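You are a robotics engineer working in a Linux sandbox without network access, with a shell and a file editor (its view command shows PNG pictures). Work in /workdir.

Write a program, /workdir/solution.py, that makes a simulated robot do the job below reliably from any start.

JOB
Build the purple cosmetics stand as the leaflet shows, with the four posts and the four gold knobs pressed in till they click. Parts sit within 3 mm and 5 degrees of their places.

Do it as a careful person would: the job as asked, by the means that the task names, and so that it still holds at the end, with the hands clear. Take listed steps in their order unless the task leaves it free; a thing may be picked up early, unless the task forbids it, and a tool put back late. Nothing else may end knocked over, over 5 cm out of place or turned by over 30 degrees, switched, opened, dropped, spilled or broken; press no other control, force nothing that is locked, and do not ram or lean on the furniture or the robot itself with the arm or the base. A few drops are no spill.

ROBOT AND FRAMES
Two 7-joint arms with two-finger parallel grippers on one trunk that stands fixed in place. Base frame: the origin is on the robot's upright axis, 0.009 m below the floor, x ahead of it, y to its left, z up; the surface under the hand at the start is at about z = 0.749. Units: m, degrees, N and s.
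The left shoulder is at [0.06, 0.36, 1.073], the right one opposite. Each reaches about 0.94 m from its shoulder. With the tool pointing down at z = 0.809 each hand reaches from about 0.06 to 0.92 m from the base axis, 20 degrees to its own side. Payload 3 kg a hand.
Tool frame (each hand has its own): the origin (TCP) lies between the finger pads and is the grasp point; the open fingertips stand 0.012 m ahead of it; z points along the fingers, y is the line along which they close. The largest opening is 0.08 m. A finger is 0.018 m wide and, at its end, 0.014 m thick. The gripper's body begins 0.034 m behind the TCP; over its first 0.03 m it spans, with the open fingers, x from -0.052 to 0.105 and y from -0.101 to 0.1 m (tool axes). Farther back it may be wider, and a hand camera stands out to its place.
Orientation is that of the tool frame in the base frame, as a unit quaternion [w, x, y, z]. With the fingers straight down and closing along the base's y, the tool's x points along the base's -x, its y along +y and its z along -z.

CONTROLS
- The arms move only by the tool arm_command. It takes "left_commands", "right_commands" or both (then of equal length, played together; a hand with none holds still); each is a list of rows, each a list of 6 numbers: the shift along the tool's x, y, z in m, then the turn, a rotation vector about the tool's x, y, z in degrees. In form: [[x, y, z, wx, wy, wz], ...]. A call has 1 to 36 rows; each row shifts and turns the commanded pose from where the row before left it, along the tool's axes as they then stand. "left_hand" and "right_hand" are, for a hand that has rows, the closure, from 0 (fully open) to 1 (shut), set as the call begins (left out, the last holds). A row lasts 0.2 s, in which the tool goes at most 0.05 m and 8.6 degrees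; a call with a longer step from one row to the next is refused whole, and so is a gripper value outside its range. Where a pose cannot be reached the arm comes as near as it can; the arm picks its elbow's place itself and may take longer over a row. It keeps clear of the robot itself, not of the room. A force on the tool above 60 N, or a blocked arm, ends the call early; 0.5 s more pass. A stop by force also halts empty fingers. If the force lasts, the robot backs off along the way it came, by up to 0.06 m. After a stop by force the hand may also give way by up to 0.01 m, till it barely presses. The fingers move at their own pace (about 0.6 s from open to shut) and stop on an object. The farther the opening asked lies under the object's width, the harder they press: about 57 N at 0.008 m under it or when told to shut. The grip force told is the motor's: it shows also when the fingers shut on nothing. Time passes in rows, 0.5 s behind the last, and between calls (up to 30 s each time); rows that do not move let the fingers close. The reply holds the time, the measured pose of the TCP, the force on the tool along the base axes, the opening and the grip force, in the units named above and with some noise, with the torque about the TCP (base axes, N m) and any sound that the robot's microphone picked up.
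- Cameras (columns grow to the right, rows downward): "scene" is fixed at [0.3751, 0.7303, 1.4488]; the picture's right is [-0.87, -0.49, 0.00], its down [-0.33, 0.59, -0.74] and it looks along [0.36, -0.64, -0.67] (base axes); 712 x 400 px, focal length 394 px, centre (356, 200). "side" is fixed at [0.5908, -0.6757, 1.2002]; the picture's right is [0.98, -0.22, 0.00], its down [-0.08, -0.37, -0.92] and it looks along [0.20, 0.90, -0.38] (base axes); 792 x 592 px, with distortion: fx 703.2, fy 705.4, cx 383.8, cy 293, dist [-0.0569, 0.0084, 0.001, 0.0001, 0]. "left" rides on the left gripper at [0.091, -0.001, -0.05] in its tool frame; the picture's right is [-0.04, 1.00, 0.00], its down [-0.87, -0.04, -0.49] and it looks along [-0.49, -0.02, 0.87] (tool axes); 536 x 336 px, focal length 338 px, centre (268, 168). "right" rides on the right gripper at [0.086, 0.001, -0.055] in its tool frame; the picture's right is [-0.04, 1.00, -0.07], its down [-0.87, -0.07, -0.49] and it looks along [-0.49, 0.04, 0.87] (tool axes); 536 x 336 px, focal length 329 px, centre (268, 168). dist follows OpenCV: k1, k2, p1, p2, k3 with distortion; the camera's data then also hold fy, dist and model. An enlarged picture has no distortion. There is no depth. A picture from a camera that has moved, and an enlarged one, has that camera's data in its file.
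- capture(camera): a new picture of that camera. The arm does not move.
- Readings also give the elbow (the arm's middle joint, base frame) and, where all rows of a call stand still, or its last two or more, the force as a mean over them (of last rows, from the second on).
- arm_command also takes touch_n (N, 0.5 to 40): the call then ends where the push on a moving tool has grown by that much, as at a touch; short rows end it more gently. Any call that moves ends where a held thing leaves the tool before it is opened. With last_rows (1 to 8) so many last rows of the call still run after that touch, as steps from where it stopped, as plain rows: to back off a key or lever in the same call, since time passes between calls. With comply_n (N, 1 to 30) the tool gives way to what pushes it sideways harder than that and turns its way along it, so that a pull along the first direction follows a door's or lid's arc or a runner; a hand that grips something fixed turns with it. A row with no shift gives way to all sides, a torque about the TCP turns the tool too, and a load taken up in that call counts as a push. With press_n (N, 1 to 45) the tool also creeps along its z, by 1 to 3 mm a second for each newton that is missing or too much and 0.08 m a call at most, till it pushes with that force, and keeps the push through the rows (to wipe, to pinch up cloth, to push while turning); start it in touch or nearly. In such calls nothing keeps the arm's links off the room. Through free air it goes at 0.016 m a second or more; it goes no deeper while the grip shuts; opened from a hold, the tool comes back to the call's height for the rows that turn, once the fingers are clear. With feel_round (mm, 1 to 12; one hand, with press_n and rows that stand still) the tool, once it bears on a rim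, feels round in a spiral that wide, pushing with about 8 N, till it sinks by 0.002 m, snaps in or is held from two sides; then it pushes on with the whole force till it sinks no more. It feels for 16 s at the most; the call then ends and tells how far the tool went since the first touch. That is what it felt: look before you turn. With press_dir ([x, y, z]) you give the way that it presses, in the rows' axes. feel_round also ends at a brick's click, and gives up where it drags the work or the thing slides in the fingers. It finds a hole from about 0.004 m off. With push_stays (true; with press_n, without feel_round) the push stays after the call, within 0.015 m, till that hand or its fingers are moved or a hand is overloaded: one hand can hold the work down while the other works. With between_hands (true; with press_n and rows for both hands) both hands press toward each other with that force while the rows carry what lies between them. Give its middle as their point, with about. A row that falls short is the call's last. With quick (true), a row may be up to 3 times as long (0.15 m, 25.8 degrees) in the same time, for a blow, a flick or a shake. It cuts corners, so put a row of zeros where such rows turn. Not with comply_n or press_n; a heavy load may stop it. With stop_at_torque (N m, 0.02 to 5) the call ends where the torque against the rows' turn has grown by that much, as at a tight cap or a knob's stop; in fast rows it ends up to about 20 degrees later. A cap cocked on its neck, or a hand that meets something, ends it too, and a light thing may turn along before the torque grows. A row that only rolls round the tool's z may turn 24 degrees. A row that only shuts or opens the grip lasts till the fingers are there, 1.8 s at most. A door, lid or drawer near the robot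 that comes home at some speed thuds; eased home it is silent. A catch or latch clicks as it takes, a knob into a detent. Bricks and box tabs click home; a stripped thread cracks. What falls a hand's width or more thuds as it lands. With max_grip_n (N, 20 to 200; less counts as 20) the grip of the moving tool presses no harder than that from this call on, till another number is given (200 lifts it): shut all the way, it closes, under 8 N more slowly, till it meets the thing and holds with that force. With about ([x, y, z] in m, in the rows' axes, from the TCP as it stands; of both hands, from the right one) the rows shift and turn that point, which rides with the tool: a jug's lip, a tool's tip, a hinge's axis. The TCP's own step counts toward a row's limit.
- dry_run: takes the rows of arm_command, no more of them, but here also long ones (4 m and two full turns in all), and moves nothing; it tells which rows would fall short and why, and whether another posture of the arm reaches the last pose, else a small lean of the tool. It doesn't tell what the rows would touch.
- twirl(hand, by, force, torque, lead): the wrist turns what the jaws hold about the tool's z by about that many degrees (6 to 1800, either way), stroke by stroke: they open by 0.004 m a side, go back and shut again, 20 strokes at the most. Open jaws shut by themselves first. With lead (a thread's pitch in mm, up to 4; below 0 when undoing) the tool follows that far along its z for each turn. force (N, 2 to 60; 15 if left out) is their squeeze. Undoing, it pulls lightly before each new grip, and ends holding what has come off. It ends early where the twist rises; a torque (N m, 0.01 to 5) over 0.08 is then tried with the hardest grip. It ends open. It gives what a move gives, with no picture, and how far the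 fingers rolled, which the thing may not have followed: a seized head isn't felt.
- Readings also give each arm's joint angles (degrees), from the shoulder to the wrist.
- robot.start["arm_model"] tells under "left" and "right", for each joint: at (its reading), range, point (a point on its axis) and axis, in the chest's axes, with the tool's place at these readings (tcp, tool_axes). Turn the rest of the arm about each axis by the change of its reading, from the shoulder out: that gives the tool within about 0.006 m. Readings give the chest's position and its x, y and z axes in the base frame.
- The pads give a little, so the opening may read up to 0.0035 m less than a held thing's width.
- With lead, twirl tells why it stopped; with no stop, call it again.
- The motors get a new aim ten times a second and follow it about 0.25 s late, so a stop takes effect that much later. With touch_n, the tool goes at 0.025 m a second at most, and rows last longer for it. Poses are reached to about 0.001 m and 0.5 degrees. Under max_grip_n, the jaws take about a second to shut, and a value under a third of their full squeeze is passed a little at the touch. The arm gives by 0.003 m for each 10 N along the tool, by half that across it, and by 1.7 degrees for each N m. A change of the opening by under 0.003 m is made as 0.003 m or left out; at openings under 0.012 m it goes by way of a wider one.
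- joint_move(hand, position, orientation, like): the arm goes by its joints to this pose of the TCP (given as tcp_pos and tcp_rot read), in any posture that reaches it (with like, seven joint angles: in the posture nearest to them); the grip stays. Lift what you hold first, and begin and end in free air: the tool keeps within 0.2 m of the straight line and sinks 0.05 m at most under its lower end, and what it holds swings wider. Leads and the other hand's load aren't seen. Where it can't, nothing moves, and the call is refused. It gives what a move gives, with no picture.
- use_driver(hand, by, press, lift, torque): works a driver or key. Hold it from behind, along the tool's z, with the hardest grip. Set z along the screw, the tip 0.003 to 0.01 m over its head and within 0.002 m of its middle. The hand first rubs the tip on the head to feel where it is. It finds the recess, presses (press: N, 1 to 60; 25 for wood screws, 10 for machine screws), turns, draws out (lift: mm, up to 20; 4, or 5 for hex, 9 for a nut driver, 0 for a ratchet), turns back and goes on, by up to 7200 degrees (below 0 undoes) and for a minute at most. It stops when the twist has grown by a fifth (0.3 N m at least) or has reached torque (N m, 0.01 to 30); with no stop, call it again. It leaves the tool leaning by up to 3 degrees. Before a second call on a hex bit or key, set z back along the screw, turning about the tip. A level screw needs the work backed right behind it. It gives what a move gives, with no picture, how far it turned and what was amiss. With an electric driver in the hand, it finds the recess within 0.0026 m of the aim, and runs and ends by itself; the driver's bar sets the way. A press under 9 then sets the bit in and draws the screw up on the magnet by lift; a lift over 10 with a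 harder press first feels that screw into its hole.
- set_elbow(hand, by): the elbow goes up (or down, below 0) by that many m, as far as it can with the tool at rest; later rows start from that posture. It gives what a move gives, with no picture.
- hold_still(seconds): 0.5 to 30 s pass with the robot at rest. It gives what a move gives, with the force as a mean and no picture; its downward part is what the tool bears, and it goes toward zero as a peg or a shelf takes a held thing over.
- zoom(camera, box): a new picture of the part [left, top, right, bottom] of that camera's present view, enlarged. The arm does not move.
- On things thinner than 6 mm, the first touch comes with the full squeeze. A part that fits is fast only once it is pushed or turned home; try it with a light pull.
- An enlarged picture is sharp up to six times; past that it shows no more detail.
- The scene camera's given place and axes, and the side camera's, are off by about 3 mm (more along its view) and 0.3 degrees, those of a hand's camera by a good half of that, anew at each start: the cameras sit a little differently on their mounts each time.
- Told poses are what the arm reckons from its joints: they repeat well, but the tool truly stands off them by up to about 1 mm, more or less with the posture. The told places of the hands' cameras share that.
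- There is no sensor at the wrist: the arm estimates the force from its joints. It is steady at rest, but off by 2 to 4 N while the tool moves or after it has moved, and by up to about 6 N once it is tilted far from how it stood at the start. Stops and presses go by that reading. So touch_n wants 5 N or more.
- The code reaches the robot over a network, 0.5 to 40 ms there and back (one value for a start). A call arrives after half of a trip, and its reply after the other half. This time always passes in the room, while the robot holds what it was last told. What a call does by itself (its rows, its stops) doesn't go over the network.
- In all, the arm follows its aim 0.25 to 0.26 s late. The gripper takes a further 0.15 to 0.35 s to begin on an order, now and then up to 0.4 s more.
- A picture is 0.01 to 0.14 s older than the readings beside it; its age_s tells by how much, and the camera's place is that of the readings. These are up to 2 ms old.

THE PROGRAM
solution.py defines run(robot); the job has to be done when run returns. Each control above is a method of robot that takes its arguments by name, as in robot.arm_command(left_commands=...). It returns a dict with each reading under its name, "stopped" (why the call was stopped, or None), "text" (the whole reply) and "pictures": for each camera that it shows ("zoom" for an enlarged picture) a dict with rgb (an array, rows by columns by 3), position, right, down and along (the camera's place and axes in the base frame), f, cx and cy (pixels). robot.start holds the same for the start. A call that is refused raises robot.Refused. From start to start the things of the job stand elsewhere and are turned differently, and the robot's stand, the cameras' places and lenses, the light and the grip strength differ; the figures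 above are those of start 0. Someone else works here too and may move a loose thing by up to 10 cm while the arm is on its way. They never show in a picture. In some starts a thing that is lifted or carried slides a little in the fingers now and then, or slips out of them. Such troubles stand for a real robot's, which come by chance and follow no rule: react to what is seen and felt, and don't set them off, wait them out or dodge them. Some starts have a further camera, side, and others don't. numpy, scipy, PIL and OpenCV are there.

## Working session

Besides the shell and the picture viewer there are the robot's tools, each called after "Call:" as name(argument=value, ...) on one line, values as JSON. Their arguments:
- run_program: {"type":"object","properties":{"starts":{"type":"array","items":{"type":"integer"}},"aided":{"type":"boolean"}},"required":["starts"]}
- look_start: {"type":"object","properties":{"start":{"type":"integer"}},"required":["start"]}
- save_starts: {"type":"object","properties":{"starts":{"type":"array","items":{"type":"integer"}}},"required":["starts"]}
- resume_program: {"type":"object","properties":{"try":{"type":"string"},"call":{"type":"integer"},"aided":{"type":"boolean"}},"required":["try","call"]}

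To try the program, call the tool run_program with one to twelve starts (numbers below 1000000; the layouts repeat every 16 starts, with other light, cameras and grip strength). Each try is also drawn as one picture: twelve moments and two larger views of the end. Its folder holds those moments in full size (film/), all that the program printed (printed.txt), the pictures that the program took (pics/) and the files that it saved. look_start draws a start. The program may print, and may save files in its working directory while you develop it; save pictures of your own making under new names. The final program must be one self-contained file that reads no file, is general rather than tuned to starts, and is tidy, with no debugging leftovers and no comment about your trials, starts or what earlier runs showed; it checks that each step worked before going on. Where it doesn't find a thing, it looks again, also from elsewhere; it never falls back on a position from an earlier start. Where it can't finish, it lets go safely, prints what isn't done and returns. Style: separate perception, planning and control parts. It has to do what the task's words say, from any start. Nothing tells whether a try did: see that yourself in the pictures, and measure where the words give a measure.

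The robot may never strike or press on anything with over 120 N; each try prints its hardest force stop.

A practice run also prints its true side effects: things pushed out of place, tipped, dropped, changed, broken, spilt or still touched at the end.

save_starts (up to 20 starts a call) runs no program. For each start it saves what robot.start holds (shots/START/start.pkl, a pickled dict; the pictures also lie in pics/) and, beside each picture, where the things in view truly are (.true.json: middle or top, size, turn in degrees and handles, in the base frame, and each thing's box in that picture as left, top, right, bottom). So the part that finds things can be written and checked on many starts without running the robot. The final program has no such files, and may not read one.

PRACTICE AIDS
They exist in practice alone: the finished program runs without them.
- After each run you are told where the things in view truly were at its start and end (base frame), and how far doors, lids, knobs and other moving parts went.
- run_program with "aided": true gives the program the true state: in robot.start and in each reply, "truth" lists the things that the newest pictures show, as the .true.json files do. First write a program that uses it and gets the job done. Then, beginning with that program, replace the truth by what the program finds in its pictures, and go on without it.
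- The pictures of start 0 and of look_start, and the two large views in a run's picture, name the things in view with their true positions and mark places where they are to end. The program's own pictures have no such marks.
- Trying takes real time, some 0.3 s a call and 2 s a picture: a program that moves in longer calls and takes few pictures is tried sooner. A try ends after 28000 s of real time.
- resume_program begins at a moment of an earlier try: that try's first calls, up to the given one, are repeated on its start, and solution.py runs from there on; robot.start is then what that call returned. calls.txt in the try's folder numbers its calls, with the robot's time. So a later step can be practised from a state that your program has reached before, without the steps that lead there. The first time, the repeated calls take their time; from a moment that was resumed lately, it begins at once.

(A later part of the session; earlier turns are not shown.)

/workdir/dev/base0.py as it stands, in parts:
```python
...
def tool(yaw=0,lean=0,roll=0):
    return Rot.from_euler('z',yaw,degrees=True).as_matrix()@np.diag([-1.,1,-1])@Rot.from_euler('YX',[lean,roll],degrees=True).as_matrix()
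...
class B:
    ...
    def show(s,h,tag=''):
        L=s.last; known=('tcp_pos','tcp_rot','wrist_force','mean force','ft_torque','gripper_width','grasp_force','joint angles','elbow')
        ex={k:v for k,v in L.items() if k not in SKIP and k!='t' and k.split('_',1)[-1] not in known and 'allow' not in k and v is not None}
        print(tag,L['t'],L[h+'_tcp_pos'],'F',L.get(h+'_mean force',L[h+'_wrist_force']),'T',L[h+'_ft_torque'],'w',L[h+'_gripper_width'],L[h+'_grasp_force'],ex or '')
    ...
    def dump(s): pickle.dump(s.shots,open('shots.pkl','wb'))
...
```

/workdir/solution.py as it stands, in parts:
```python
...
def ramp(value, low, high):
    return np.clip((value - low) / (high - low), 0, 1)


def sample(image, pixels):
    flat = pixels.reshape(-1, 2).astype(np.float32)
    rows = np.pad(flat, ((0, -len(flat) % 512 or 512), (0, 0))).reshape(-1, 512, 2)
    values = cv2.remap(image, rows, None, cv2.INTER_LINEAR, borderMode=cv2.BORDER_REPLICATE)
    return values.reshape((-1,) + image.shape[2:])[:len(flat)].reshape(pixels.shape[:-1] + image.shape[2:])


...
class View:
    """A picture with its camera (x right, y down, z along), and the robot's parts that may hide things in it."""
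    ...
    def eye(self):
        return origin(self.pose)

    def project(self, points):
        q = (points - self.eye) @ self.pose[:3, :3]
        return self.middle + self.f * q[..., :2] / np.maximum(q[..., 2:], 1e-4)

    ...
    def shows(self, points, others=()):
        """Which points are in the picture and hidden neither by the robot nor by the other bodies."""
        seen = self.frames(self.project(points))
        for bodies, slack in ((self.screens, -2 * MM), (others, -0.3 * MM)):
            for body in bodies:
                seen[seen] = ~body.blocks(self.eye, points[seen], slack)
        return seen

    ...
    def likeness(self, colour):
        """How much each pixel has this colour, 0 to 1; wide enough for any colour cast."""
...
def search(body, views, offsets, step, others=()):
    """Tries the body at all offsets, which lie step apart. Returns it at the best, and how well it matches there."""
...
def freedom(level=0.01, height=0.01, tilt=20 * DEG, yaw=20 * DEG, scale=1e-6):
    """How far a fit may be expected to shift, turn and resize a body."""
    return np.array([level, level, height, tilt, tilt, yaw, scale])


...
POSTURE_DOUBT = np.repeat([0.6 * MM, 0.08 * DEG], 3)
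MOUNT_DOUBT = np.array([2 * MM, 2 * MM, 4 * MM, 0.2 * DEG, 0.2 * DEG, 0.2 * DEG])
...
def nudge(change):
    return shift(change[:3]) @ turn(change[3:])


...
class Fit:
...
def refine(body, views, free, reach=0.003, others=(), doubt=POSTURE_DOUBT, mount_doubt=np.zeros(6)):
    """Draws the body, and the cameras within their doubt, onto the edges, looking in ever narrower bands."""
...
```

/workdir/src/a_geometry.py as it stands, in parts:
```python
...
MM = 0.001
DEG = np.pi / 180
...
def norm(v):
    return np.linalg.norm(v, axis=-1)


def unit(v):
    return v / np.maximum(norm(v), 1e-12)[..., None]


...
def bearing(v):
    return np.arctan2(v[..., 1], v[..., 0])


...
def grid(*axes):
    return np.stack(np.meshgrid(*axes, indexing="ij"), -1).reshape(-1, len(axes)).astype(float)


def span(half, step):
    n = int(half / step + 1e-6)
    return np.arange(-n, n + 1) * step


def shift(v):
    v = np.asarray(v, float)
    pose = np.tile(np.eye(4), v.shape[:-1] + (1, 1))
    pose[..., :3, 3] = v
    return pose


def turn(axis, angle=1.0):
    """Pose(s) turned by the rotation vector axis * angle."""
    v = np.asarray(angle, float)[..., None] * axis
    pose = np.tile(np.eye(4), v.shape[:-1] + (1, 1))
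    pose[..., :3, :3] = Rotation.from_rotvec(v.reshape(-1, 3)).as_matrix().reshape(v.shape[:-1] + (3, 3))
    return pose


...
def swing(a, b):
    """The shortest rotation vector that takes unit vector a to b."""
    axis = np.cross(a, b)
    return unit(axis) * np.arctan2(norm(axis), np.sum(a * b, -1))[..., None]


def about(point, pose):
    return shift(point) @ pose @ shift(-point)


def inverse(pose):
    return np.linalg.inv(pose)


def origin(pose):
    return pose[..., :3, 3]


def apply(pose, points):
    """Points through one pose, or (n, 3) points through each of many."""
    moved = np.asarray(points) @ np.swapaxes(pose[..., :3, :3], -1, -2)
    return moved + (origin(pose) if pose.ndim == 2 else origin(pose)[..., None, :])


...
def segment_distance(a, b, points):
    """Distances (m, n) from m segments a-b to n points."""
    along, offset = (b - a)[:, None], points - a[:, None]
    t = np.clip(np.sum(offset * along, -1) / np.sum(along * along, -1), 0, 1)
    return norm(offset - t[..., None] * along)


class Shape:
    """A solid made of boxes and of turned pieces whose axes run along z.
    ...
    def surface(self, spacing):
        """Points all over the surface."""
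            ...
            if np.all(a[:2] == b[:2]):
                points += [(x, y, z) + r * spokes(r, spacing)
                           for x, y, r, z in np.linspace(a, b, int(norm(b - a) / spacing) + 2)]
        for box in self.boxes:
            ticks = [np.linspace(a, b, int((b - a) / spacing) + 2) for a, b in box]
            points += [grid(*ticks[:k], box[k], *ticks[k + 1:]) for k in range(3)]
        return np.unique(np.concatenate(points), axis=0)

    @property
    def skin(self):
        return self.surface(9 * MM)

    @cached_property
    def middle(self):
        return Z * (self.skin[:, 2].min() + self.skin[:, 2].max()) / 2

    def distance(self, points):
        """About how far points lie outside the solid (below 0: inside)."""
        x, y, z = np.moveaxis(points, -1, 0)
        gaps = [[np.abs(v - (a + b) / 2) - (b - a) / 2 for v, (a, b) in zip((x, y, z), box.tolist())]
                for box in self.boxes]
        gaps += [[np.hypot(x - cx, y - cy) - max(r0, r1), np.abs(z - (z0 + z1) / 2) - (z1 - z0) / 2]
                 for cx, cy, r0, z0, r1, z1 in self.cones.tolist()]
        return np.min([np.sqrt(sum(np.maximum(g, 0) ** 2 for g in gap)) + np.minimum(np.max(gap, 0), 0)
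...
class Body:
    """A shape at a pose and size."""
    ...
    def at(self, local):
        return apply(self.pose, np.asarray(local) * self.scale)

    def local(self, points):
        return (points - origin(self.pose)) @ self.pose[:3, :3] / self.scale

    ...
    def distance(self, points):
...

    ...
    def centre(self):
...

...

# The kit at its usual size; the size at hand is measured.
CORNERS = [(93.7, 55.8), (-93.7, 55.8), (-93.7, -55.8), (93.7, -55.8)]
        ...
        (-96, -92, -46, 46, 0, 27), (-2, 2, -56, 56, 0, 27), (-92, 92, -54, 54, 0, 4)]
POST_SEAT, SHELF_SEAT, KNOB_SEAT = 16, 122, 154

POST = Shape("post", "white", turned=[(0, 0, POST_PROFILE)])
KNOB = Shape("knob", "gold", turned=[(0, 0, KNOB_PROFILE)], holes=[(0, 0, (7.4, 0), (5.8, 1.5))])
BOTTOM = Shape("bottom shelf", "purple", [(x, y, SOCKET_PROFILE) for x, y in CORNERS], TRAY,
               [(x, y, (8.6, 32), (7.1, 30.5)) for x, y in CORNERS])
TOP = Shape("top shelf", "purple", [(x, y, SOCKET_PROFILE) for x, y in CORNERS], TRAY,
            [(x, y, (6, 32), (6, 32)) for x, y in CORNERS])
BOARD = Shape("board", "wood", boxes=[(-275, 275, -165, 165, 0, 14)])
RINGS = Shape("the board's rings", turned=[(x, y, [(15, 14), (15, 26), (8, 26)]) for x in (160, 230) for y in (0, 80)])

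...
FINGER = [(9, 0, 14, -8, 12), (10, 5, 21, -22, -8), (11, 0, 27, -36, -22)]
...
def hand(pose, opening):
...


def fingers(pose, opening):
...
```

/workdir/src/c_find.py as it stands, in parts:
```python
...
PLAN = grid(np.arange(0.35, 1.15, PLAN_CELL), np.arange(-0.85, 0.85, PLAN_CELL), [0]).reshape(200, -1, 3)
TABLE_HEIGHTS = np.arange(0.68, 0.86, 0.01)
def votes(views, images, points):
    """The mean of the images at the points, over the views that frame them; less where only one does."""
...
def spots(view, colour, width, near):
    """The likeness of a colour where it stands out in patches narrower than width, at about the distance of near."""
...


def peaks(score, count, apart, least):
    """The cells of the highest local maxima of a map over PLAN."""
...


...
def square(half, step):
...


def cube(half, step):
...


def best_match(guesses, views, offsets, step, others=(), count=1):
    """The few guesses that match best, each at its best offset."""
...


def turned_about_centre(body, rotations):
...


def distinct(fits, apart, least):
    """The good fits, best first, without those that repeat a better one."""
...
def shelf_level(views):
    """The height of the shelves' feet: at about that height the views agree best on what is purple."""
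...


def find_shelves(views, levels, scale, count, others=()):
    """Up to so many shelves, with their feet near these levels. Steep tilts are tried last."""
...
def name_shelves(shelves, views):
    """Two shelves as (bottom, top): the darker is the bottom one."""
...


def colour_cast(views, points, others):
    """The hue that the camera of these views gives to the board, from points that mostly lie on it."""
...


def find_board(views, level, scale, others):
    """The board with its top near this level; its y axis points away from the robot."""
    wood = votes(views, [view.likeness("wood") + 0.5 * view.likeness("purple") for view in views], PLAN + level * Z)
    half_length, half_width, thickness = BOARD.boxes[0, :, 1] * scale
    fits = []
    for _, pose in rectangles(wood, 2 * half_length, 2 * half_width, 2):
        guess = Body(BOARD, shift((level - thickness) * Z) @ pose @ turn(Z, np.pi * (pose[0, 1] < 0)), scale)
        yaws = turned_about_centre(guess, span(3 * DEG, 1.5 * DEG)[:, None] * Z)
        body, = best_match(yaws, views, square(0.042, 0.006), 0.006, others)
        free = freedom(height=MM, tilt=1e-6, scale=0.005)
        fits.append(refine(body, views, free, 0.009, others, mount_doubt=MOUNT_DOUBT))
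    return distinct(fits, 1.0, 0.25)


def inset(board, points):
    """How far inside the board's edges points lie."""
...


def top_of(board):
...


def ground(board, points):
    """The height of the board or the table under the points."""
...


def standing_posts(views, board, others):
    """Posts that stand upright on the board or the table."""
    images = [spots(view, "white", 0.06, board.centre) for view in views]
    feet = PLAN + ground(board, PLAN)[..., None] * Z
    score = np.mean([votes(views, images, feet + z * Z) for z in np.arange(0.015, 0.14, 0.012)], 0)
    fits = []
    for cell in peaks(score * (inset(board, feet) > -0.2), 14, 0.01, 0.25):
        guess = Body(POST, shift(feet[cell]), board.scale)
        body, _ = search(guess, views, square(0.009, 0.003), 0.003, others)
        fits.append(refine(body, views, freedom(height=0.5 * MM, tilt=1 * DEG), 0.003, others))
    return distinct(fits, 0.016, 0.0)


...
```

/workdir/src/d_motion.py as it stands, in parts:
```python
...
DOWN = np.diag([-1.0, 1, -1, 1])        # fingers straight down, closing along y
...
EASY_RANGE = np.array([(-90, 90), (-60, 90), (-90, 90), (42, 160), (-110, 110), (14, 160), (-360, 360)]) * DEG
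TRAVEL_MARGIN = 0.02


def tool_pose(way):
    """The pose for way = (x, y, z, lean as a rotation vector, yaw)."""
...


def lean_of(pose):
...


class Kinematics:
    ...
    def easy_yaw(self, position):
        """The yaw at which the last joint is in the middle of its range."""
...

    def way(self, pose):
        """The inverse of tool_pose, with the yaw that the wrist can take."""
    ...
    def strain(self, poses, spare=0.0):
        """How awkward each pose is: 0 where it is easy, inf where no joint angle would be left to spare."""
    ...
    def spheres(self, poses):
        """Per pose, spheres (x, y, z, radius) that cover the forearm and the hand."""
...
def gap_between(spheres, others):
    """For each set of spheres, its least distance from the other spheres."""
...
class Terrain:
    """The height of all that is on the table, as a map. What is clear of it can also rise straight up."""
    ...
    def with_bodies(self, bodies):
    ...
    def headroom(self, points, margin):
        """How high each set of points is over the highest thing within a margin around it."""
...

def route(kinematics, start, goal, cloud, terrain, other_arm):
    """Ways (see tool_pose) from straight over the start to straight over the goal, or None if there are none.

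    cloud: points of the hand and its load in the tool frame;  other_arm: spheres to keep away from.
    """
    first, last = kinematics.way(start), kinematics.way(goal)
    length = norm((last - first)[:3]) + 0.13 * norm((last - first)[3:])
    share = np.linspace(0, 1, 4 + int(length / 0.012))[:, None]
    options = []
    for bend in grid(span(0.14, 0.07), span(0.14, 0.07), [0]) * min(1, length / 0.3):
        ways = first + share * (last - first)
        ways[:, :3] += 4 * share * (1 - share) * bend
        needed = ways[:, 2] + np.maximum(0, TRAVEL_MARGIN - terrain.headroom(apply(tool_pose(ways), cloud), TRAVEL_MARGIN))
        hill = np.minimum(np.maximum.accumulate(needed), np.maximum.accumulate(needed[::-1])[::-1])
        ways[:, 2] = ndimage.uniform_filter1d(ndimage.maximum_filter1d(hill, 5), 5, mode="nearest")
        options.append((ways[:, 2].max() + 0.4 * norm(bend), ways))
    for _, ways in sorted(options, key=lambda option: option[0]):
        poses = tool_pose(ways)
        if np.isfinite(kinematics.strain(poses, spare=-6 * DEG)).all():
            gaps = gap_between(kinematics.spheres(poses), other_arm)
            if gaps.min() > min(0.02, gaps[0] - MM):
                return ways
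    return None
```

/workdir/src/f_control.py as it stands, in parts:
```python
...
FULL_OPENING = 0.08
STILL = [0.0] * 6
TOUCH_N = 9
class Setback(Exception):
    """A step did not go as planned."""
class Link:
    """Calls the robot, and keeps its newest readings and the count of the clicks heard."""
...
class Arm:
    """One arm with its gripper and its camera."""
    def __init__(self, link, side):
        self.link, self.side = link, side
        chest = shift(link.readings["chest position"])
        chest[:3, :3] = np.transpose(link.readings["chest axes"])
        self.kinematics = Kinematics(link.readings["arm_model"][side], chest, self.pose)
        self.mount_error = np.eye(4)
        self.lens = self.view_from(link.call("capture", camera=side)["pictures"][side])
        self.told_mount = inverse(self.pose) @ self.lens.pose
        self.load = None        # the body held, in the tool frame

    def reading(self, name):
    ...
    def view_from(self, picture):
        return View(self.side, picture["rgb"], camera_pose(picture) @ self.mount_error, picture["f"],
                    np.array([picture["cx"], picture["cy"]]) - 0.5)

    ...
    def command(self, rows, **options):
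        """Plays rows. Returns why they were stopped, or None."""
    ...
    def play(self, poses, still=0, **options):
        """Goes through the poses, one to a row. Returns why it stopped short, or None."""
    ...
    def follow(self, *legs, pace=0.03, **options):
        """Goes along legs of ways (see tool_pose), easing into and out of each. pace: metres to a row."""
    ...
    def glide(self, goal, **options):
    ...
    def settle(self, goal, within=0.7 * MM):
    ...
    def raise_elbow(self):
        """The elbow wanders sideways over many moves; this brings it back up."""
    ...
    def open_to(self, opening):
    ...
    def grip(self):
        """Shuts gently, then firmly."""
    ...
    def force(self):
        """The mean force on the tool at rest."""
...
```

```bash
cd /workdir && python - <<'E'
p='src/c_find.py'; s=open(p).read()
s=s[:s.index("def standing_posts")]
s=s.replace("    return distinct(fits, 1.0, 0.25)\n","    return next((fit.body for fit in distinct(fits, 1.0, 0.3)), None)\n")
s+='''def standing(shape, views, board, places, others):
    """Fits of a part that stands upright near each of the places of its foot."""
    bodies = [search(Body(shape, shift(place), board.scale), views, square(0.009, 0.003), 0.003, others)[0]
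              for place in places]
    return [refine(body, views, freedom(height=0.5 * MM, tilt=0.5 * DEG), 0.003, others) for body in bodies]


def fallen_posts(views, images, board, others):
    """Fits of posts that lie or lean: straight runs of white in the space over the table."""
    near = PLAN[inset(board, PLAN) > -0.25]
    space = (near[:, None] + np.arange(0.008, 0.08, 0.005)[:, None] * Z + origin(board.pose) * Z).reshape(-1, 3)
    score = votes(views, images, space)
    cloud = space[np.argsort(-score)[:min(4000, np.sum(score > 0.4))]]
    for body in others:
        cloud = cloud[body.distance(cloud) > (0.006 if body.shape is POST else 0)]
    length, fits, random = 2 * POST.middle[2] * board.scale, [], np.random.default_rng(0)
    while len(cloud) > 10 and len(fits) < 10:
        a, b = random.choice(cloud, (2, 20000))
        apt = (norm(b - a) > 0.04) & (norm(b - a) < length)
        if not apt.any():
            break
        axes = unit(b - a)[apt]
        centres = (a + b)[apt] / 2 + axes * random.uniform(-0.02, 0.02, (apt.sum(), 1))
        runs = centres[:, None] + axes[:, None] * np.linspace(-length / 2, length / 2, 15)[:, None]
        rests = np.abs(runs[..., 2].min(1) - top_of(board) - 0.003) < 0.016
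        best = np.argmax(votes(views, images, runs).mean(1) + 0.1 * rests)
        for axis in (axes[best], -axes[best]):
            guess = Body(POST, shift(centres[best] - axis * length / 2) @ turn(swing(Z, axis)), board.scale)
            offsets = grid(span(0.004, 0.004), span(0.004, 0.004), span(0.036, 0.003)) @ guess.pose[:3, :3].T
            fits.append(refine(search(guess, views, offsets, 0.004, others)[0], views, freedom(), 0.006, others))
        cloud = cloud[segment_distance(runs[best, :1], runs[best, -1:], cloud)[0] > 0.018]
    return fits


def find_posts(views, board, count, others):
    """Up to so many loose posts."""
    images = [spots(view, "white", 0.06, board.centre) for view in views]
    feet = PLAN + ground(board, PLAN)[..., None] * Z
    score = np.mean([votes(views, images, feet + z * Z) for z in np.arange(0.015, 0.14, 0.012)], 0)
    places = [feet[cell] for cell in peaks(score * (inset(board, feet) > -0.25), 14, 0.01, 0.25)]
    fits = distinct(apart_from(standing(POST, views, board, places, others), others), 0.016, 0.43)
    if len(fits) < count:
        fallen = fallen_posts(views, images, board, others + [fit.body for fit in fits])
        fits += distinct(apart_from(fallen, others), 0.016, 0.43)
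    return [squared(fit.body, board) for fit in fits[:count]]


def find_knobs(views, board, levels, count, others):
    """Up to so many loose knobs that lie near these levels. How they lie is only a guess from so far."""
    images, fits = [spots(view, "gold", 0.04, board.centre) for view in views], []
    for level in levels:
        points = PLAN + (level + 0.007) * Z
        score = cv2.GaussianBlur(votes(views, images, points), (0, 0), 1.2) * (inset(board, points) > -0.25)
        for cell in peaks(score, 16, 0.012, 0.28):
            guess = Body(KNOB, shift(points[cell] - KNOB.middle), board.scale)
            body, _ = search(guess, views, cube(0.012, 0.003), 0.003, others)
            fits.append(refine(body, views, freedom(tilt=0.5 * DEG), 0.003, others))
            if 0.22 < fits[-1].quality < 0.48:
                fits.append(knob_attitude(fits[-1].body, views, others))
    return [squared(fit.body, board) for fit in distinct(apart_from(fits, others), 0.016, 0.4)[:count]]


def apart_from(fits, others):
    return [fit for fit in fits if all(body.distance(fit.body.centre) > 0.002 for body in others)]


def squared(part, board):
    """A round part with its y axis level; if it nearly stands on the board or the table, then exactly so."""
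    foot = origin(part.pose)
    floor = ground(board, foot + square(0.005, 0.005))
    gap = min(foot[2] - floor, key=abs)
    if part.tilt < (8 if part.shape is KNOB else 2) * DEG and abs(gap) < 0.0025:
        return replace(part, pose=shift(foot - gap * Z))
    return replace(part, pose=shift(foot) @ turn(Z, bearing(part.axis)) @ turn(Y, part.tilt))


def knob_attitude(knob, views, others):
    """Fits a knob whose place is known to a few millimetres: upright, leaning, on its side or upside down."""
    attitudes = [(0, 0), (180, 0), *product((35, 65, 90, 116, 150), range(0, 360, 30))]
    guesses = [replace(knob, pose=shift(knob.centre) @ turn(Z, a * DEG) @ turn(Y, t * DEG) @ shift(-KNOB.middle))
               for t, a in attitudes]
    matches = best_match(guesses, views, cube(0.003, 0.001), 0.001, others, count=4)
    matches += best_match(guesses[:2], views, cube(0.003, 0.001), 0.001, others)
    return max((refine(body, views, freedom(), 0.002, others) for body in matches), key=lambda fit: fit.quality)


def track(body, views, others, free, reach=0.012):
    """Fits a body again that may have been pushed a little along the table."""
    body, _ = search(body, views, square(reach, 0.002), 0.002, others)
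    return refine(body, views, free, 0.003, others)


def fit_in_hand(part, tool, views, others):
    """Fits a held part, which may have slid or turned between the pads, in views whose cameras are set right."""
    slides = grid(span(0.012, 0.002), [0], span(0.018, 0.002)) @ tool[:3, :3].T
    free = freedom(tilt=(1.5 if part.shape is KNOB else 5) * DEG)
    fits = []
    for turns in ([0.0], span(36 * DEG, (6 if part.shape is KNOB else 2) * DEG)):
        guesses = [part.moved(about(origin(tool), turn(tool[:3, 1], angle))) for angle in turns]
        fits += [refine(body, views, free, 0.003, others, doubt=POSTURE_DOUBT / 4)
                 for body in best_match(guesses, views, slides, 0.002, others, count=2)]
        if fits[0].quality > 0.6:
            break
    return max(fits, key=lambda fit: fit.quality + 0.05 * (fit is fits[0]))
'''
open(p,'w').write(s)

p='src/a_geometry.py'; s=open(p).read()
s+='''

# The leaflet's order: each part's shape, and the place of its foot from the bottom shelf's.
SEATS = [(shape, np.array(place) * MM) for shape, places in (
    (POST, [(x, y, 16) for x, y in CORNERS]), (TOP, [(0, 0, 122)]), (KNOB, [(x, y, 154) for x, y in CORNERS]))
    for place in places]
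TOP_SEAT = 4


@dataclass
class Scene:
    """What is known of the things on the table. A part in a hand is not among them."""
    board: Body
    bottom: Body
    loose: list = field(default_factory=list)
    seated: set = field(default_factory=set)        # the seats that have a part on them
    home: set = field(default_factory=set)          # those where it is all the way in

    def seat(self, number):
        """The part of this seat as it is to end."""
        shape, place = SEATS[number]
        return Body(shape, self.bottom.pose @ shift(place * self.bottom.scale), self.bottom.scale)

    def bodies(self, *without):
        """All but the board itself, and but these bodies or seat numbers."""
        parts = [body for body in (self.bottom, *self.loose) if body and body not in without]
        return [replace(self.board, shape=RINGS), *parts, *[self.seat(n) for n in self.seated if n not in without]]

    def due(self):
        """The seats of the leaflet's present step that are not done."""
        undone = [n for n in range(len(SEATS)) if n not in self.home]
        return [n for n in undone if SEATS[n][0] is SEATS[undone[0]][0]]
'''
s=s.replace("POST_SEAT, SHELF_SEAT, KNOB_SEAT = 16, 122, 154\n","")
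s=s.replace('''    @property
    def skin(self):
        return self.surface(9 * MM)
''','''    @property
    def skin(self):
        return self.surface(9 * MM)

    @property
    def round(self):
        return not len(self.boxes)
''')
open(p,'w').write(s)

p='src/d_motion.py'; s=open(p).read()
s=s[:s.index("def route(")]
s+='''def terrain_of(scene, *without):
    """The scene as a terrain. The leaflet's place behind the board, and the next table, are kept free."""
    places = Terrain.places()
    along, across, _ = np.moveaxis(scene.board.local(places) * scene.board.scale, -1, 0)
    behind = across - BOARD.boxes[0, 1, 1] * scene.board.scale
    leaflet = np.clip(2 * behind, 0, 0.275) * (np.abs(along) < 0.28)
    height = ground(scene.board, places) + np.maximum(leaflet, 0.275 * (np.abs(along) > 0.54))
    return Terrain(height).with_bodies(scene.bodies(*without))


def lift_needed(poses, cloud, terrain, margin=TRAVEL_MARGIN):
    """How far over each pose the tool has to be to travel. cloud: points of the hand and its load."""
    return np.maximum(0, TRAVEL_MARGIN - terrain.headroom(apply(poses, cloud), margin))


def route(kinematics, start, goal, cloud, terrain, other_arm):
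    """Ways (see tool_pose) from straight over the start to straight over the goal, or None if there are none."""
    first, last = kinematics.way(start), kinematics.way(goal)
    length = norm((last - first)[:3]) + 0.13 * norm((last - first)[3:])
    share = np.linspace(0, 1, 4 + int(length / 0.01))[:, None]
    if gap_between(kinematics.spheres(goal[None]), other_arm)[0] < ARM_MARGIN:
        return None
    for margin in (TRAVEL_MARGIN, 0.008):
        options = []
        for bend in square(0.14, 0.07) * min(1, length / 0.3):
            ways = first + share * (last - first)
            ways[:, :3] += 4 * share * (1 - share) * bend
            needed = ways[:, 2] + lift_needed(tool_pose(ways), cloud, terrain, margin)
            hill = np.minimum(np.maximum.accumulate(needed), np.maximum.accumulate(needed[::-1])[::-1])
            ways[:, 2] = ndimage.uniform_filter1d(ndimage.maximum_filter1d(hill, 5), 5, mode="nearest")
            options.append((ways[:, 2].max() + 0.4 * norm(bend), ways))
        for _, ways in sorted(options, key=lambda option: option[0]):
            poses = tool_pose(ways)
            if np.isfinite(kinematics.strain(poses, spare=-9 * DEG)).all():
                gaps = gap_between(kinematics.spheres(poses), other_arm)
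                if gaps.min() > min(ARM_MARGIN, gap_between(kinematics.spheres(start[None]), other_arm)[0] - 0.005):
                    return ways
    return None
'''
s=s.replace("TRAVEL_MARGIN = 0.02\n","TRAVEL_MARGIN = 0.02\nARM_MARGIN = 0.02\n")
open(p,'w').write(s)
E
cat > src/e_plan.py <<'E'


# ======================================================================================================
# Planning: viewpoints, grasps and places
# ======================================================================================================

def parking_pose(kinematics):
    """High up in front of the arm's own shoulder."""
    outward = np.sign(kinematics.shoulder[1])
    return shift(kinematics.shoulder + (0.42, 0.08 * outward, 0.05)) @ DOWN


def thinned(points, count):
    return points[np.random.default_rng(0).permutation(len(points))[:count]]


def viewpoints(arm, aims, distances, subjects, earlier, terrain, other_arm):
    """Tool poses, best first, from which the camera sees most of the subjects, and not as the earlier views did.

    subjects: pairs of points and of the bodies that may hide them.
    """
    poses = [arm.pose]
    for azimuth, slope in product(np.arange(0, 360, 20) * DEG, np.array([34, 48, 62]) * DEG):
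        camera = turn(Z, azimuth) @ turn(Y, slope - np.pi / 2) @ DOWN @ turn(Z, np.pi / 2)
        past_fingers = turn(X, -7 * DEG) @ inverse(arm.mount)
        poses += [shift(aim) @ camera @ shift(-distance * Z) @ past_fingers for aim in aims for distance in distances]
    poses = np.array(poses)
    travel = np.abs(arm.kinematics.way(poses) - arm.kinematics.way(arm.pose)) @ np.repeat([0.15, 0.02], [3, 4])
    cost = 0.2 * arm.kinematics.strain(poses) + travel + 0.05
    cost[gap_between(arm.kinematics.spheres(poses), other_arm) < 2 * ARM_MARGIN] = np.inf
    cost[0], options = 0, []
    seen_before = [[(unit(view.eye - points), view.shows(points, hiding)) for view in earlier]
                   for points, hiding in subjects]
    for k in np.flatnonzero(np.isfinite(cost)):
        if k and lift_needed(shift(-0.015 * Z) @ poses[k], arm.cloud, terrain) > 0:
            continue
        sight, gains = arm.sight(poses[k]), []
        for (points, hiding), before in zip(subjects, seen_before):
            worth = sight.shows(points, hiding) * ramp(norm(points - sight.eye), 2.2 * max(distances), min(distances))
            for ray, shown in before:
                worth = worth * np.where(shown, 0.1 + 0.7 * ramp(norm(unit(sight.eye - points) - ray), 0, 0.9), 1)
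            gains.append(worth.mean())
        options.append((cost[k] - np.mean(np.log(np.add(gains, 0.005))), k))
    return [poses[k] for _, k in sorted(options)]


@dataclass
class Hold:
    """A way to hold a part: the tool's pose in the part's frame, up to a turn about the part's axis."""
    pose: np.ndarray
    width: float
    opening: float
    cost: float


@lru_cache(maxsize=None)
def holds(shape, scale):
    """All holds, plainest first: along the axis, pitched about the closing line, set off, or opened less."""
    # (height of the TCP on the part, width there, cost), in mm
    grips = {POST: [(123 * scale, 11, 0), (106 * scale + 18, 11, 0.05), (66 * scale, 18, 0.6)],
             KNOB: [(16.5, 22, 0), (18.5, 22, 0.1), (10, 22, 0.5), (3, 22, 0.7)]}.get(shape, [(23, 4, 0)])
    facing = np.eye(4) if shape.round else turn(Z, np.pi / 2)
    result = []
    for (height, width, cost), pitch, off, gap in product(grips, range(-165, 181, 15), (0, 3, 6, 8.5), (8, 3.5)):
        pose = facing @ shift(np.array([off * np.sign(pitch), 0, height]) * MM) @ turn(Y, pitch * DEG) @ DOWN
        opening = (width * scale + 2 * gap) * MM
        if (not off or (pitch and shape.round)) and hand(pose, opening).distance(shape.skin * scale).min() > MM:
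            awkward = 0.3 * min(abs(pitch) / 45, 1.5) ** 2 + 0.06 * off + 0.1 * (8 - gap)
            result.append(Hold(pose, width * scale * MM, opening, cost + awkward))
    return sorted(result, key=lambda hold: hold.cost)


def same_poses(shape, poses):
    """The poses with all the turns about the shape's axis that leave it alike."""
    turns = turn(Z, np.arange(0, 360, 15 if shape.round else 180) * DEG)
    return (np.reshape(poses, (-1, 1, 4, 4)) @ turns).reshape(-1, 4, 4)


def pose_costs(kinematics, poses, opening, terrain, load=None):
    """For each tool pose, how steep, cramped and far it is; inf where the hand can't be there and rise from there."""
    cost = np.where(lean_of(poses) < 52 * DEG, 0.3 * (lean_of(poses) / (45 * DEG)) ** 2, np.inf)
    whole = hand(np.eye(4), opening).skin
    for cloud, margin, penalty in ((fingers(np.eye(4), opening).skin, 2, np.inf), (whole, 2, np.inf),
                                   (whole, 4, 1.0), (whole, 8, 0.4), (whole, 14, 0.15)):
        able = np.flatnonzero(np.isfinite(cost))
        cost[able[terrain.headroom(apply(poses[able], cloud), margin * MM) < 1.5 * MM]] += penalty
    able = np.isfinite(cost)
    if able.any():
        poses = poses[able]
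        lift = lift_needed(poses, np.concatenate([whole, load.skin]) if load else whole, terrain)
        risen = kinematics.strain(shift((lift[:, None] + 0.03) * Z) @ poses, spare=-7 * DEG)
        twist = kinematics.way(poses)[:, 6] - kinematics.easy_yaw(origin(poses))
        cost[able] += kinematics.strain(poses) + 0.2 * risen + 0.04 * twist ** 2
    return cost


def as_held(part, hold):
    return replace(part, pose=inverse(hold.pose))


def best_pose(arm, load, opening, goals, terrain):
    """(Cost, tool pose, goal) that best has the load, a body in the tool frame, at one of the goals."""
    poses = same_poses(load.shape, [goal.pose for goal in goals]) @ inverse(load.pose)
    turns = len(poses) // len(goals)
    cost = pose_costs(arm.kinematics, poses, opening, terrain, load) + np.repeat([g.cost for g in goals], turns)
    return cost.min(), poses[cost.argmin()], goals[cost.argmin() // turns]


@dataclass
class Goal:
    """A pose for a part: on a seat of the stand, or else set down."""
    pose: np.ndarray
    cost: float = 0.0
    seat: int = None


@dataclass
class Transfer:
    """How a part is to be taken so that it can get to one of the goals."""
    cost: float
    arm: object
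    part: Body
    hold: Hold
    grasp: np.ndarray
    goals: list


def plan_transfer(arms, scene, part, goals, limit=np.inf):
    """The best transfer of the part to one of the goals that costs less than the limit, or None."""
    terrain, best = terrain_of(scene, part), None
    for hold, arm in product(holds(part.shape, part.scale) if goals else (), arms):
        if hold.cost < limit and norm(part.centre - arm.kinematics.shoulder) < 1.02:
            cost, grasp, _ = best_pose(arm, as_held(part, hold), hold.opening, [Goal(part.pose)], terrain)
            cost += hold.cost
            if cost < limit:
                cost += best_pose(arm, as_held(part, hold), hold.opening, goals, terrain)[0]
            if cost < limit:
                best, limit = Transfer(cost, arm, part, hold, grasp, goals), cost - 0.1
    return best


def seat_goals(scene):
    return [Goal(scene.seat(n).pose, seat=n) for n in scene.due() if n not in scene.seated]


def free_places(arms, scene, part, keep_free=()):
    """A few roomy places on the board for the part, as near to both arms as may be."""
    terrain = terrain_of(scene, part).with_bodies(keep_free)
    level, places = top_of(scene.board), Terrain.places()
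    low, tall = [ndimage.distance_transform_edt(free) * Terrain.CELL
                 for free in (np.abs(terrain.height - level) < 2 * MM, terrain.height < level + 0.05)]
    radius = norm(part.shape.skin[:, :2]).max() * part.scale
    reach = np.max([norm((places - arm.kinematics.shoulder)[..., :2]) for arm in arms], 0)
    cost = ramp(low - radius, 0.05, 0) + ramp(tall - radius, 0.12, 0) + 3 * np.maximum(reach - 0.72, 0)
    cost[low < 0.6 * radius + 0.01] = np.inf
    chosen = []
    while len(chosen) < 6 and np.isfinite(cost.min()):
        cell = np.unravel_index(cost.argmin(), cost.shape)
        chosen.append((cost[cell], places[cell] + level * Z))
        cost[norm(places - places[cell]) < 0.06] = np.inf
    return chosen


def resting(part, place, tilt, azimuth):
    """The part lying with its centre over the place."""
    part = replace(part, pose=turn(Z, azimuth) @ turn(Y, tilt))
    lowest = part.at(part.shape.surface(1.3 * MM))[:, 2].min()
    return part.moved(shift(place - part.centre * (1, 1, 0) - lowest * Z))


def plan_relay(arms, scene, part, goals, keep_free=()):
    """A transfer that sets the part down where it can go on to the goals from, or at least lies better."""
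    places = free_places(arms, scene, part, keep_free)
    for tilt in {POST: (0, 90), KNOB: (0, 90, 116)}.get(part.shape, (0,)):
        azimuths = [0.0] if part.shape.round and not tilt else np.pi + span(np.pi, 30 * DEG)[1:]
        stops = [Goal(resting(part, place, tilt * DEG, azimuth).pose, cost + 0.4 * abs(azimuth - np.pi) * (tilt > 0))
                 for cost, place in places for azimuth in azimuths]
        terrain = terrain_of(scene, part).with_bodies(keep_free)
        stops = [stop for stop in stops if terrain.headroom(replace(part, pose=stop.pose).skin, 0.008) > -MM]
        rights_it = tilt * DEG < part.tilt - 15 * DEG
        for _ in range(4):
            transfer = plan_transfer(arms, scene, part, stops)
            if not transfer or rights_it or not goals:
                break
            stop = best_pose(transfer.arm, as_held(part, transfer.hold), transfer.hold.opening, stops, terrain)[2]
            moved = replace(part, pose=stop.pose)
            then = replace(scene, loose=[moved if body is part else body for body in scene.loose])
            if plan_transfer(arms, then, moved, goals):
                return replace(transfer, goals=[stop])
            stops, transfer = [other for other in stops if norm(origin(other.pose - stop.pose)) > 0.02], None
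        if transfer:
            return transfer
    return None


def building_sites(arms, scene):
    """Poses for the bottom shelf, best first: wholly on the board, clear of the loose parts, in reach, and near."""
    bottom, board = scene.bottom, scene.board
    moves = grid(span(0.2, 0.01), span(0.2, 0.01), span(np.pi / 2, 10 * DEG))
    feet = (origin(bottom.pose) + moves) * (1, 1, 0) + top_of(board) * Z
    poses = shift(feet) @ turn(Z, bearing(bottom.pose[:3, 0]) + moves[:, 2])
    sockets = apply(poses, np.column_stack([CORNERS, np.zeros(4)]) * MM * bottom.scale)
    stays = ~moves.any(1) & (bottom.tilt < 1.5 * DEG)
    fits = inset(board, sockets).min(1) > np.where(stays, 0.01, 0.018)
    moves, poses, sockets, stays = moves[fits], poses[fits], sockets[fits], stays[fits]
    cost = np.where(stays, 0, 0.5 + 2 * norm(moves[:, :2]) + 0.15 * np.abs(moves[:, 2]))
    cost += ramp(board.local(sockets)[..., 1].max(1), 0.11, 0.15)
    for body in scene.bodies(bottom):
        outside = np.abs(apply(inverse(poses), thinned(body.skin, 300))[..., :2]) - BOTTOM.skin.max(0)[:2] * bottom.scale
        gap = norm(np.maximum(outside, 0)).min(1)
        if body.shape is KNOB:
            cost += 0.5 * ramp(gap, 0.06, 0.035)
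        else:
            cost[~stays & (gap < (0.025 if body.shape is POST else 0.01))] = np.inf
            cost += 0.2 * ramp(gap, 0.05, 0.01)
        if body.shape is not RINGS:
            ends = origin(poses)[:, None] if body.shape is TOP else sockets
            far = [[ramp(norm((points - arm.kinematics.shoulder)[..., :2]), 0.74, 1.0) ** 2
                    for points in (ends, body.centre)] for arm in arms]
            cost += 3 * np.min([there.mean(1) + here for there, here in far], 0)
    return [Goal(poses[k], cost[k]) for k in np.argsort(cost)[:400] if np.isfinite(cost[k])]


def knobs_in_the_way(arms, scene, site):
    """The loose knobs that lie on the site, or could not well be taken once the stand is built there."""
    built = replace(scene, bottom=replace(scene.bottom, pose=site), seated=set(range(TOP_SEAT + 1)),
                    loose=[body for body in scene.loose if body.shape is KNOB])
    gaps = [(knob, built.bottom.distance(knob.centre)) for knob in built.loose]
    return [knob for knob, gap in gaps if gap < 0.02 or (gap < 0.07 and not plan_transfer(
        arms, built, knob, [Goal(built.seat(n).pose) for n in range(TOP_SEAT + 1, len(SEATS))], limit=2.5))]


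def fingertip_pose(arms, scene, seat):
    """(Arm, tool pose) with the shut fingers' tip on top of the seat's part, or None."""
    top = scene.seat(seat).at(2 * SEATS[seat][0].middle)
    half_width, tip = FINGER[0][0] * MM, FINGER[0][4] * MM
    poses = np.array([shift(top) @ turn(Z, yaw * DEG) @ turn(Y, pitch * DEG) @ DOWN
                      @ shift([half_width * np.sign(pitch), 0, -tip])
                      for yaw in range(0, 360, 15) for pitch in (0, -15, 15, -30, 30)])
    costs = np.array([pose_costs(arm.kinematics, poses, 0, terrain_of(scene, seat)) + lean_of(poses) for arm in arms])
    which, k = np.unravel_index(costs.argmin(), costs.shape)
    return (arms[which], poses[k]) if np.isfinite(costs.min()) else None
E
cat >> src/f_control.py <<'E'

    # -- moves into touch

    def height_over(self, pose):
        return origin(self.pose)[2] - origin(pose)[2]

    def lower(self, goal):
        """Goes straight down to the goal, or till something is touched. Returns the height that is left."""
        self.settle(shift(self.height_over(goal) * Z) @ goal)
        if self.height_over(goal) > 0.07 and not self.glide(shift(0.045 * Z) @ goal, pace=0.01, touch_n=TOUCH_N):
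            self.settle(shift(0.045 * Z) @ goal)
        self.glide(goal, pace=0.003, touch_n=TOUCH_N)
        return self.height_over(goal)

    def feel_for_hole(self):
        down = (self.pose[:3, :3].T @ -Z).tolist()
        self.command([STILL] * 3, press_n=10, press_dir=down, feel_round=5)

    def press(self, unloaded, limit, floor):
        """Pushes straight down, ever harder, till a click, the force limit or the floor height; then lets up.

        The arm gives under the load, so each step also takes back how far the tool has strayed.
        """
        start, clicks = self.pose, self.link.clicks
        commanded, push = start, 0
        for _ in range(30):
            if self.link.clicks > clicks or push > limit or origin(self.pose)[2] < floor:
                break
            aim = shift((self.height_over(start) - (0.003 if push < limit - 8 else 0.002)) * Z) @ start
            commanded = commanded @ inverse(self.pose) @ aim
            if self.play(aim[None], still=2):
                commanded = self.pose
                break
            push = (self.reading("mean force") - unloaded)[2]
        self.glide(self.pose @ inverse(commanded) @ self.pose, pace=0.01)
        return self.link.clicks > clicks
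E
cat > src/g_task.py <<'E'


# ======================================================================================================
# Task
# ======================================================================================================

CLOSE, WIDE = (0.3, 0.4, 0.52), (0.48, 0.6)       # distances to look from
SEEN = 0.4                                        # the least quality of a fit that counts
PRESS_N = 50


class Builder:
    """Takes the leaflet's steps one by one; after a setback it looks at everything anew and goes on from there."""

    def __init__(self, robot):
        self.link = Link(robot)
        self.arms = [Arm(self.link, side) for side in ("left", "right")]
        self.scene = None
        self.transfer = None
        self.site = None            # where the bottom shelf is to go
        self.site_ready = False
        self.silent_presses = Counter()

    # -- getting about

    def other(self, arm):
        return self.arms[arm is self.arms[0]]

    def terrain(self):
        """Till the table has been seen, the hands stay about as high as they were at the start."""
        if self.scene:
            return terrain_of(self.scene)
        return Terrain(min(origin(arm.kinematics.tool)[2] for arm in self.arms) - 0.04)

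    def travel(self, arm, goal, make_way=True):
        """Brings the tool as close over the goal as is safe to travel. Returns whether there was a way."""
        ways = route(arm.kinematics, arm.pose, goal, arm.cloud, self.terrain(), self.other(arm).spheres)
        if ways is None:
            return make_way and self.park(self.other(arm)) and self.travel(arm, goal, make_way=False)
        stopped = arm.follow([arm.kinematics.way(arm.pose), ways[0]], ways)
        if stopped:
            raise Setback(f"the {arm.side} arm was {stopped}")
        arm.settle(tool_pose(ways[-1]), within=0.012)
        arm.raise_elbow()
        return True

    def reach(self, arm, goal):
        if not self.travel(arm, goal):
            raise Setback(f"there is no clear way for the {arm.side} arm")

    def rise(self, arm):
        lift = lift_needed(arm.pose, arm.cloud, self.terrain(), 0.008)
        if lift > 0:
            arm.glide(shift(lift * Z) @ arm.pose, pace=0.015)

    def park(self, arm):
        return self.travel(arm, parking_pose(arm.kinematics), make_way=False)

    # -- looking

    def picture(self, arm, focus=None):
        other = self.other(arm)
        view = arm.picture(focus)
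        return replace(view, screens=view.screens + [hand(other.pose, other.opening)])

    def look(self, arm, aims, distances, subjects, earlier, focus=None):
        """A view of the subjects (see viewpoints) from the best place that the arm can get to."""
        other = self.other(arm)
        subjects = [(points, [hand(other.pose, other.opening), *hiding]) for points, hiding in subjects]
        for pose in viewpoints(arm, aims, distances, subjects, earlier, self.terrain(), other.spheres)[:6]:
            if arm.off(pose) < MM or self.travel(arm, pose, make_way=False):
                break
        return self.picture(arm, focus)

    def close_views(self, arms, subjects, views=()):
        """The views given, and an enlarged one of the subjects by each of the arms."""
        points, views = np.concatenate([points for points, _ in subjects]), list(views)
        middle = (points.min(0) + points.max(0)) / 2
        for arm in arms:
            views.append(self.look(arm, [middle], CLOSE, subjects, views, widened(points)))
        return views

    def wide_views(self, earlier):
        """One more view of the table by each arm, of what the earlier ones show least."""
        if self.scene:
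            middle, hiding = self.scene.board.pose @ shift(0.02 * Z), self.scene.bodies()
        else:
            middle, hiding = shift([0.74, 0, TABLE_HEIGHTS.mean()]) @ turn(Z, -np.pi / 2), []
        area = apply(middle, grid(span(0.48, 0.04), span(0.21, 0.03), [0]))
        aims = apply(middle, grid(span(0.24, 0.12), [0], [0]))
        views = list(earlier)
        for arm in self.arms:
            if not arm.load and arm.opening < FULL_OPENING - 0.005:
                arm.open_to(FULL_OPENING)
            view = self.look(arm, aims, WIDE, [(area, hiding)], views)
            views.append(replace(view, screens=view.screens + [a.load.moved(a.pose) for a in self.arms if a.load]))
        return views

    def get_bearings(self):
        """Finds the shelves and the board, and on them the kit's size and how the cameras sit and tint."""
        views, shelves = self.wide_views([]), []
        while len(shelves) < 2:
            if len(views) >= 8:
                raise Setback("the two shelves are not to be seen")
            views = self.wide_views(views)
            shelves = find_shelves(views, [shelf_level(views)], 1.0, 2)
        bottom, top = name_shelves(shelves, views)
        for arm in self.arms:
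            own = [view for view in views if view.source == arm.side]
            arm.cast = colour_cast(own, bottom.at(grid(span(0.15, 0.01), span(0.11, 0.01), [0])), shelves)
            for view in own:
                view.cast = arm.cast
        board = find_board(views, origin(bottom.pose)[2], bottom.scale, shelves)
        if not board:
            raise Setback("the board is not to be seen")
        self.scene = Scene(board, bottom, [top, Body(UNSEEN, board.pose)])
        for arm in self.arms:
            self.park(self.other(arm))
            views += self.close_views([arm] * 4, [(thinned(bottom.skin, 60), [])])
        fit = refine(bottom, views, freedom(scale=0.02), 0.008, [top], mount_doubt=MOUNT_DOUBT)
        for arm in self.arms:
            arm.mount_error = arm.mount_error @ nudge(fit.camera_errors[[v.source == arm.side for v in views]].mean(0))
        board = find_board(fit.views[:-8], origin(fit.body.pose)[2], fit.body.scale, shelves)
        if not board or fit.quality < SEEN:
            self.scene = None
            raise Setback("the close views of the bottom shelf do not agree")
        self.scene = replace(self.scene, board=board, bottom=levelled(fit.body, board))

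    def survey(self):
        """Finds all the parts anew; while some are missing it looks again from other places."""
        if not self.scene:
            self.get_bearings()
        held = [arm.load.shape for arm in self.arms if arm.load]
        views, scene = self.wide_views([]), None
        while len(views) < 12:
            views = self.wide_views(views)
            scene = find_scene(views, self.scene, held)
            if scene and len(scene.loose) + len(scene.seated) + len(held) - (BOTTOM in held) == len(SEATS):
                break
        if not scene:
            raise Setback("the bottom shelf is not to be seen")
        self.scene = scene

    def inspect(self, part):
        """A loose part as two close views show it."""
        others = self.scene.bodies(part)
        nearest = min(self.arms, key=lambda arm: norm(arm.kinematics.shoulder - part.centre))
        views = []
        for arms in ([nearest, nearest], [self.other(nearest), nearest]):
            views = self.close_views(arms, [(thinned(part.skin, 60), others)], views)
            fit = fit_closely(part, views, others)
            if fit.quality > SEEN + 0.1:
                break
        if fit.quality < SEEN:
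            raise Setback(f"the {part.shape.name} is not where it was seen")
        found = squared(fit.body, self.scene.board)
        self.scene.loose[self.scene.loose.index(part)] = found
        return found

    def view_seat(self, arm, seat, part):
        """Views by both hands of a part at or over a seat. Fits the stand to them, and them to the stand."""
        scene = self.scene
        base = scene.seat(TOP_SEAT) if seat > TOP_SEAT else scene.bottom
        around = scene.bodies(TOP_SEAT if seat > TOP_SEAT else base, seat)
        rims = base.skin[norm((base.skin - origin(scene.seat(seat).pose))[:, :2]) < (0.02 if part.shape.round else 1)]
        subjects = [(thinned(part.skin, 60), [base, *around]), (thinned(rims, 60), [part, *around])]
        views = [self.picture(arm, widened(np.concatenate([part.skin, rims])))]
        for _ in range(3):
            views = self.close_views([self.other(arm)], subjects, views)
            if all(seen_in_depth(points, views, hiding) for points, hiding in subjects):
                break
        fit = track(base, views, [part, *around], freedom(height=0.5 * MM, tilt=1e-6, yaw=3 * DEG))
        if fit.quality < SEEN:
            raise Setback("the stand is not where it was")
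        return fit, around

    # -- handling a part

    def fetch(self, transfer):
        """Takes a part, after a last look at it from close by."""
        arm, part, scene = transfer.arm, transfer.part, self.scene
        arm.open_to(transfer.hold.opening)
        self.reach(arm, transfer.grasp @ shift(-(0.06 if part.shape.round else 0.15) * Z))
        view = self.picture(arm, widened(part.skin))
        fit = track(part, [view], scene.bodies(part), freedom(height=1e-6, tilt=1e-6, yaw=4 * DEG))
        if fit.quality < SEEN or norm(fit.body.centre - part.centre) > 0.008:
            raise Setback(f"the {part.shape.name} is not where it was")
        grasp = motion_between(part, fit.body.pose) @ transfer.grasp
        self.reach(arm, grasp)
        if arm.lower(grasp) > 0.003:
            raise Setback(f"the {arm.side} hand met something on its way to the {part.shape.name}")
        arm.grip()
        if not -0.004 < arm.opening - transfer.hold.width < 0.0025 or arm.opening < 1.5 * MM:
            raise Setback(f"the {arm.side} hand did not get hold of the {part.shape.name}")
        arm.load, self.transfer = part.moved(inverse(transfer.grasp)), transfer
        if part is scene.bottom:
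            scene.bottom = None
        else:
            scene.loose.remove(part)

    def release(self, arm):
        arm.open_to(self.transfer.hold.opening)
        self.rise(arm)

    def deliver(self, arm):
        """Brings the held part to its goal; if that can't be done as it is held now, sets it down."""
        scene, transfer = self.scene, self.transfer
        for_seat = transfer.goals and transfer.goals[0].seat is not None
        for goals in (seat_goals(scene) if for_seat else transfer.goals, None):
            goals = goals or resting_goals(self.arms, scene, arm.load)
            if goals:
                cost, pose, goal = best_pose(arm, arm.load, transfer.hold.opening, goals, self.terrain())
                if np.isfinite(cost) and self.travel(arm, pose):
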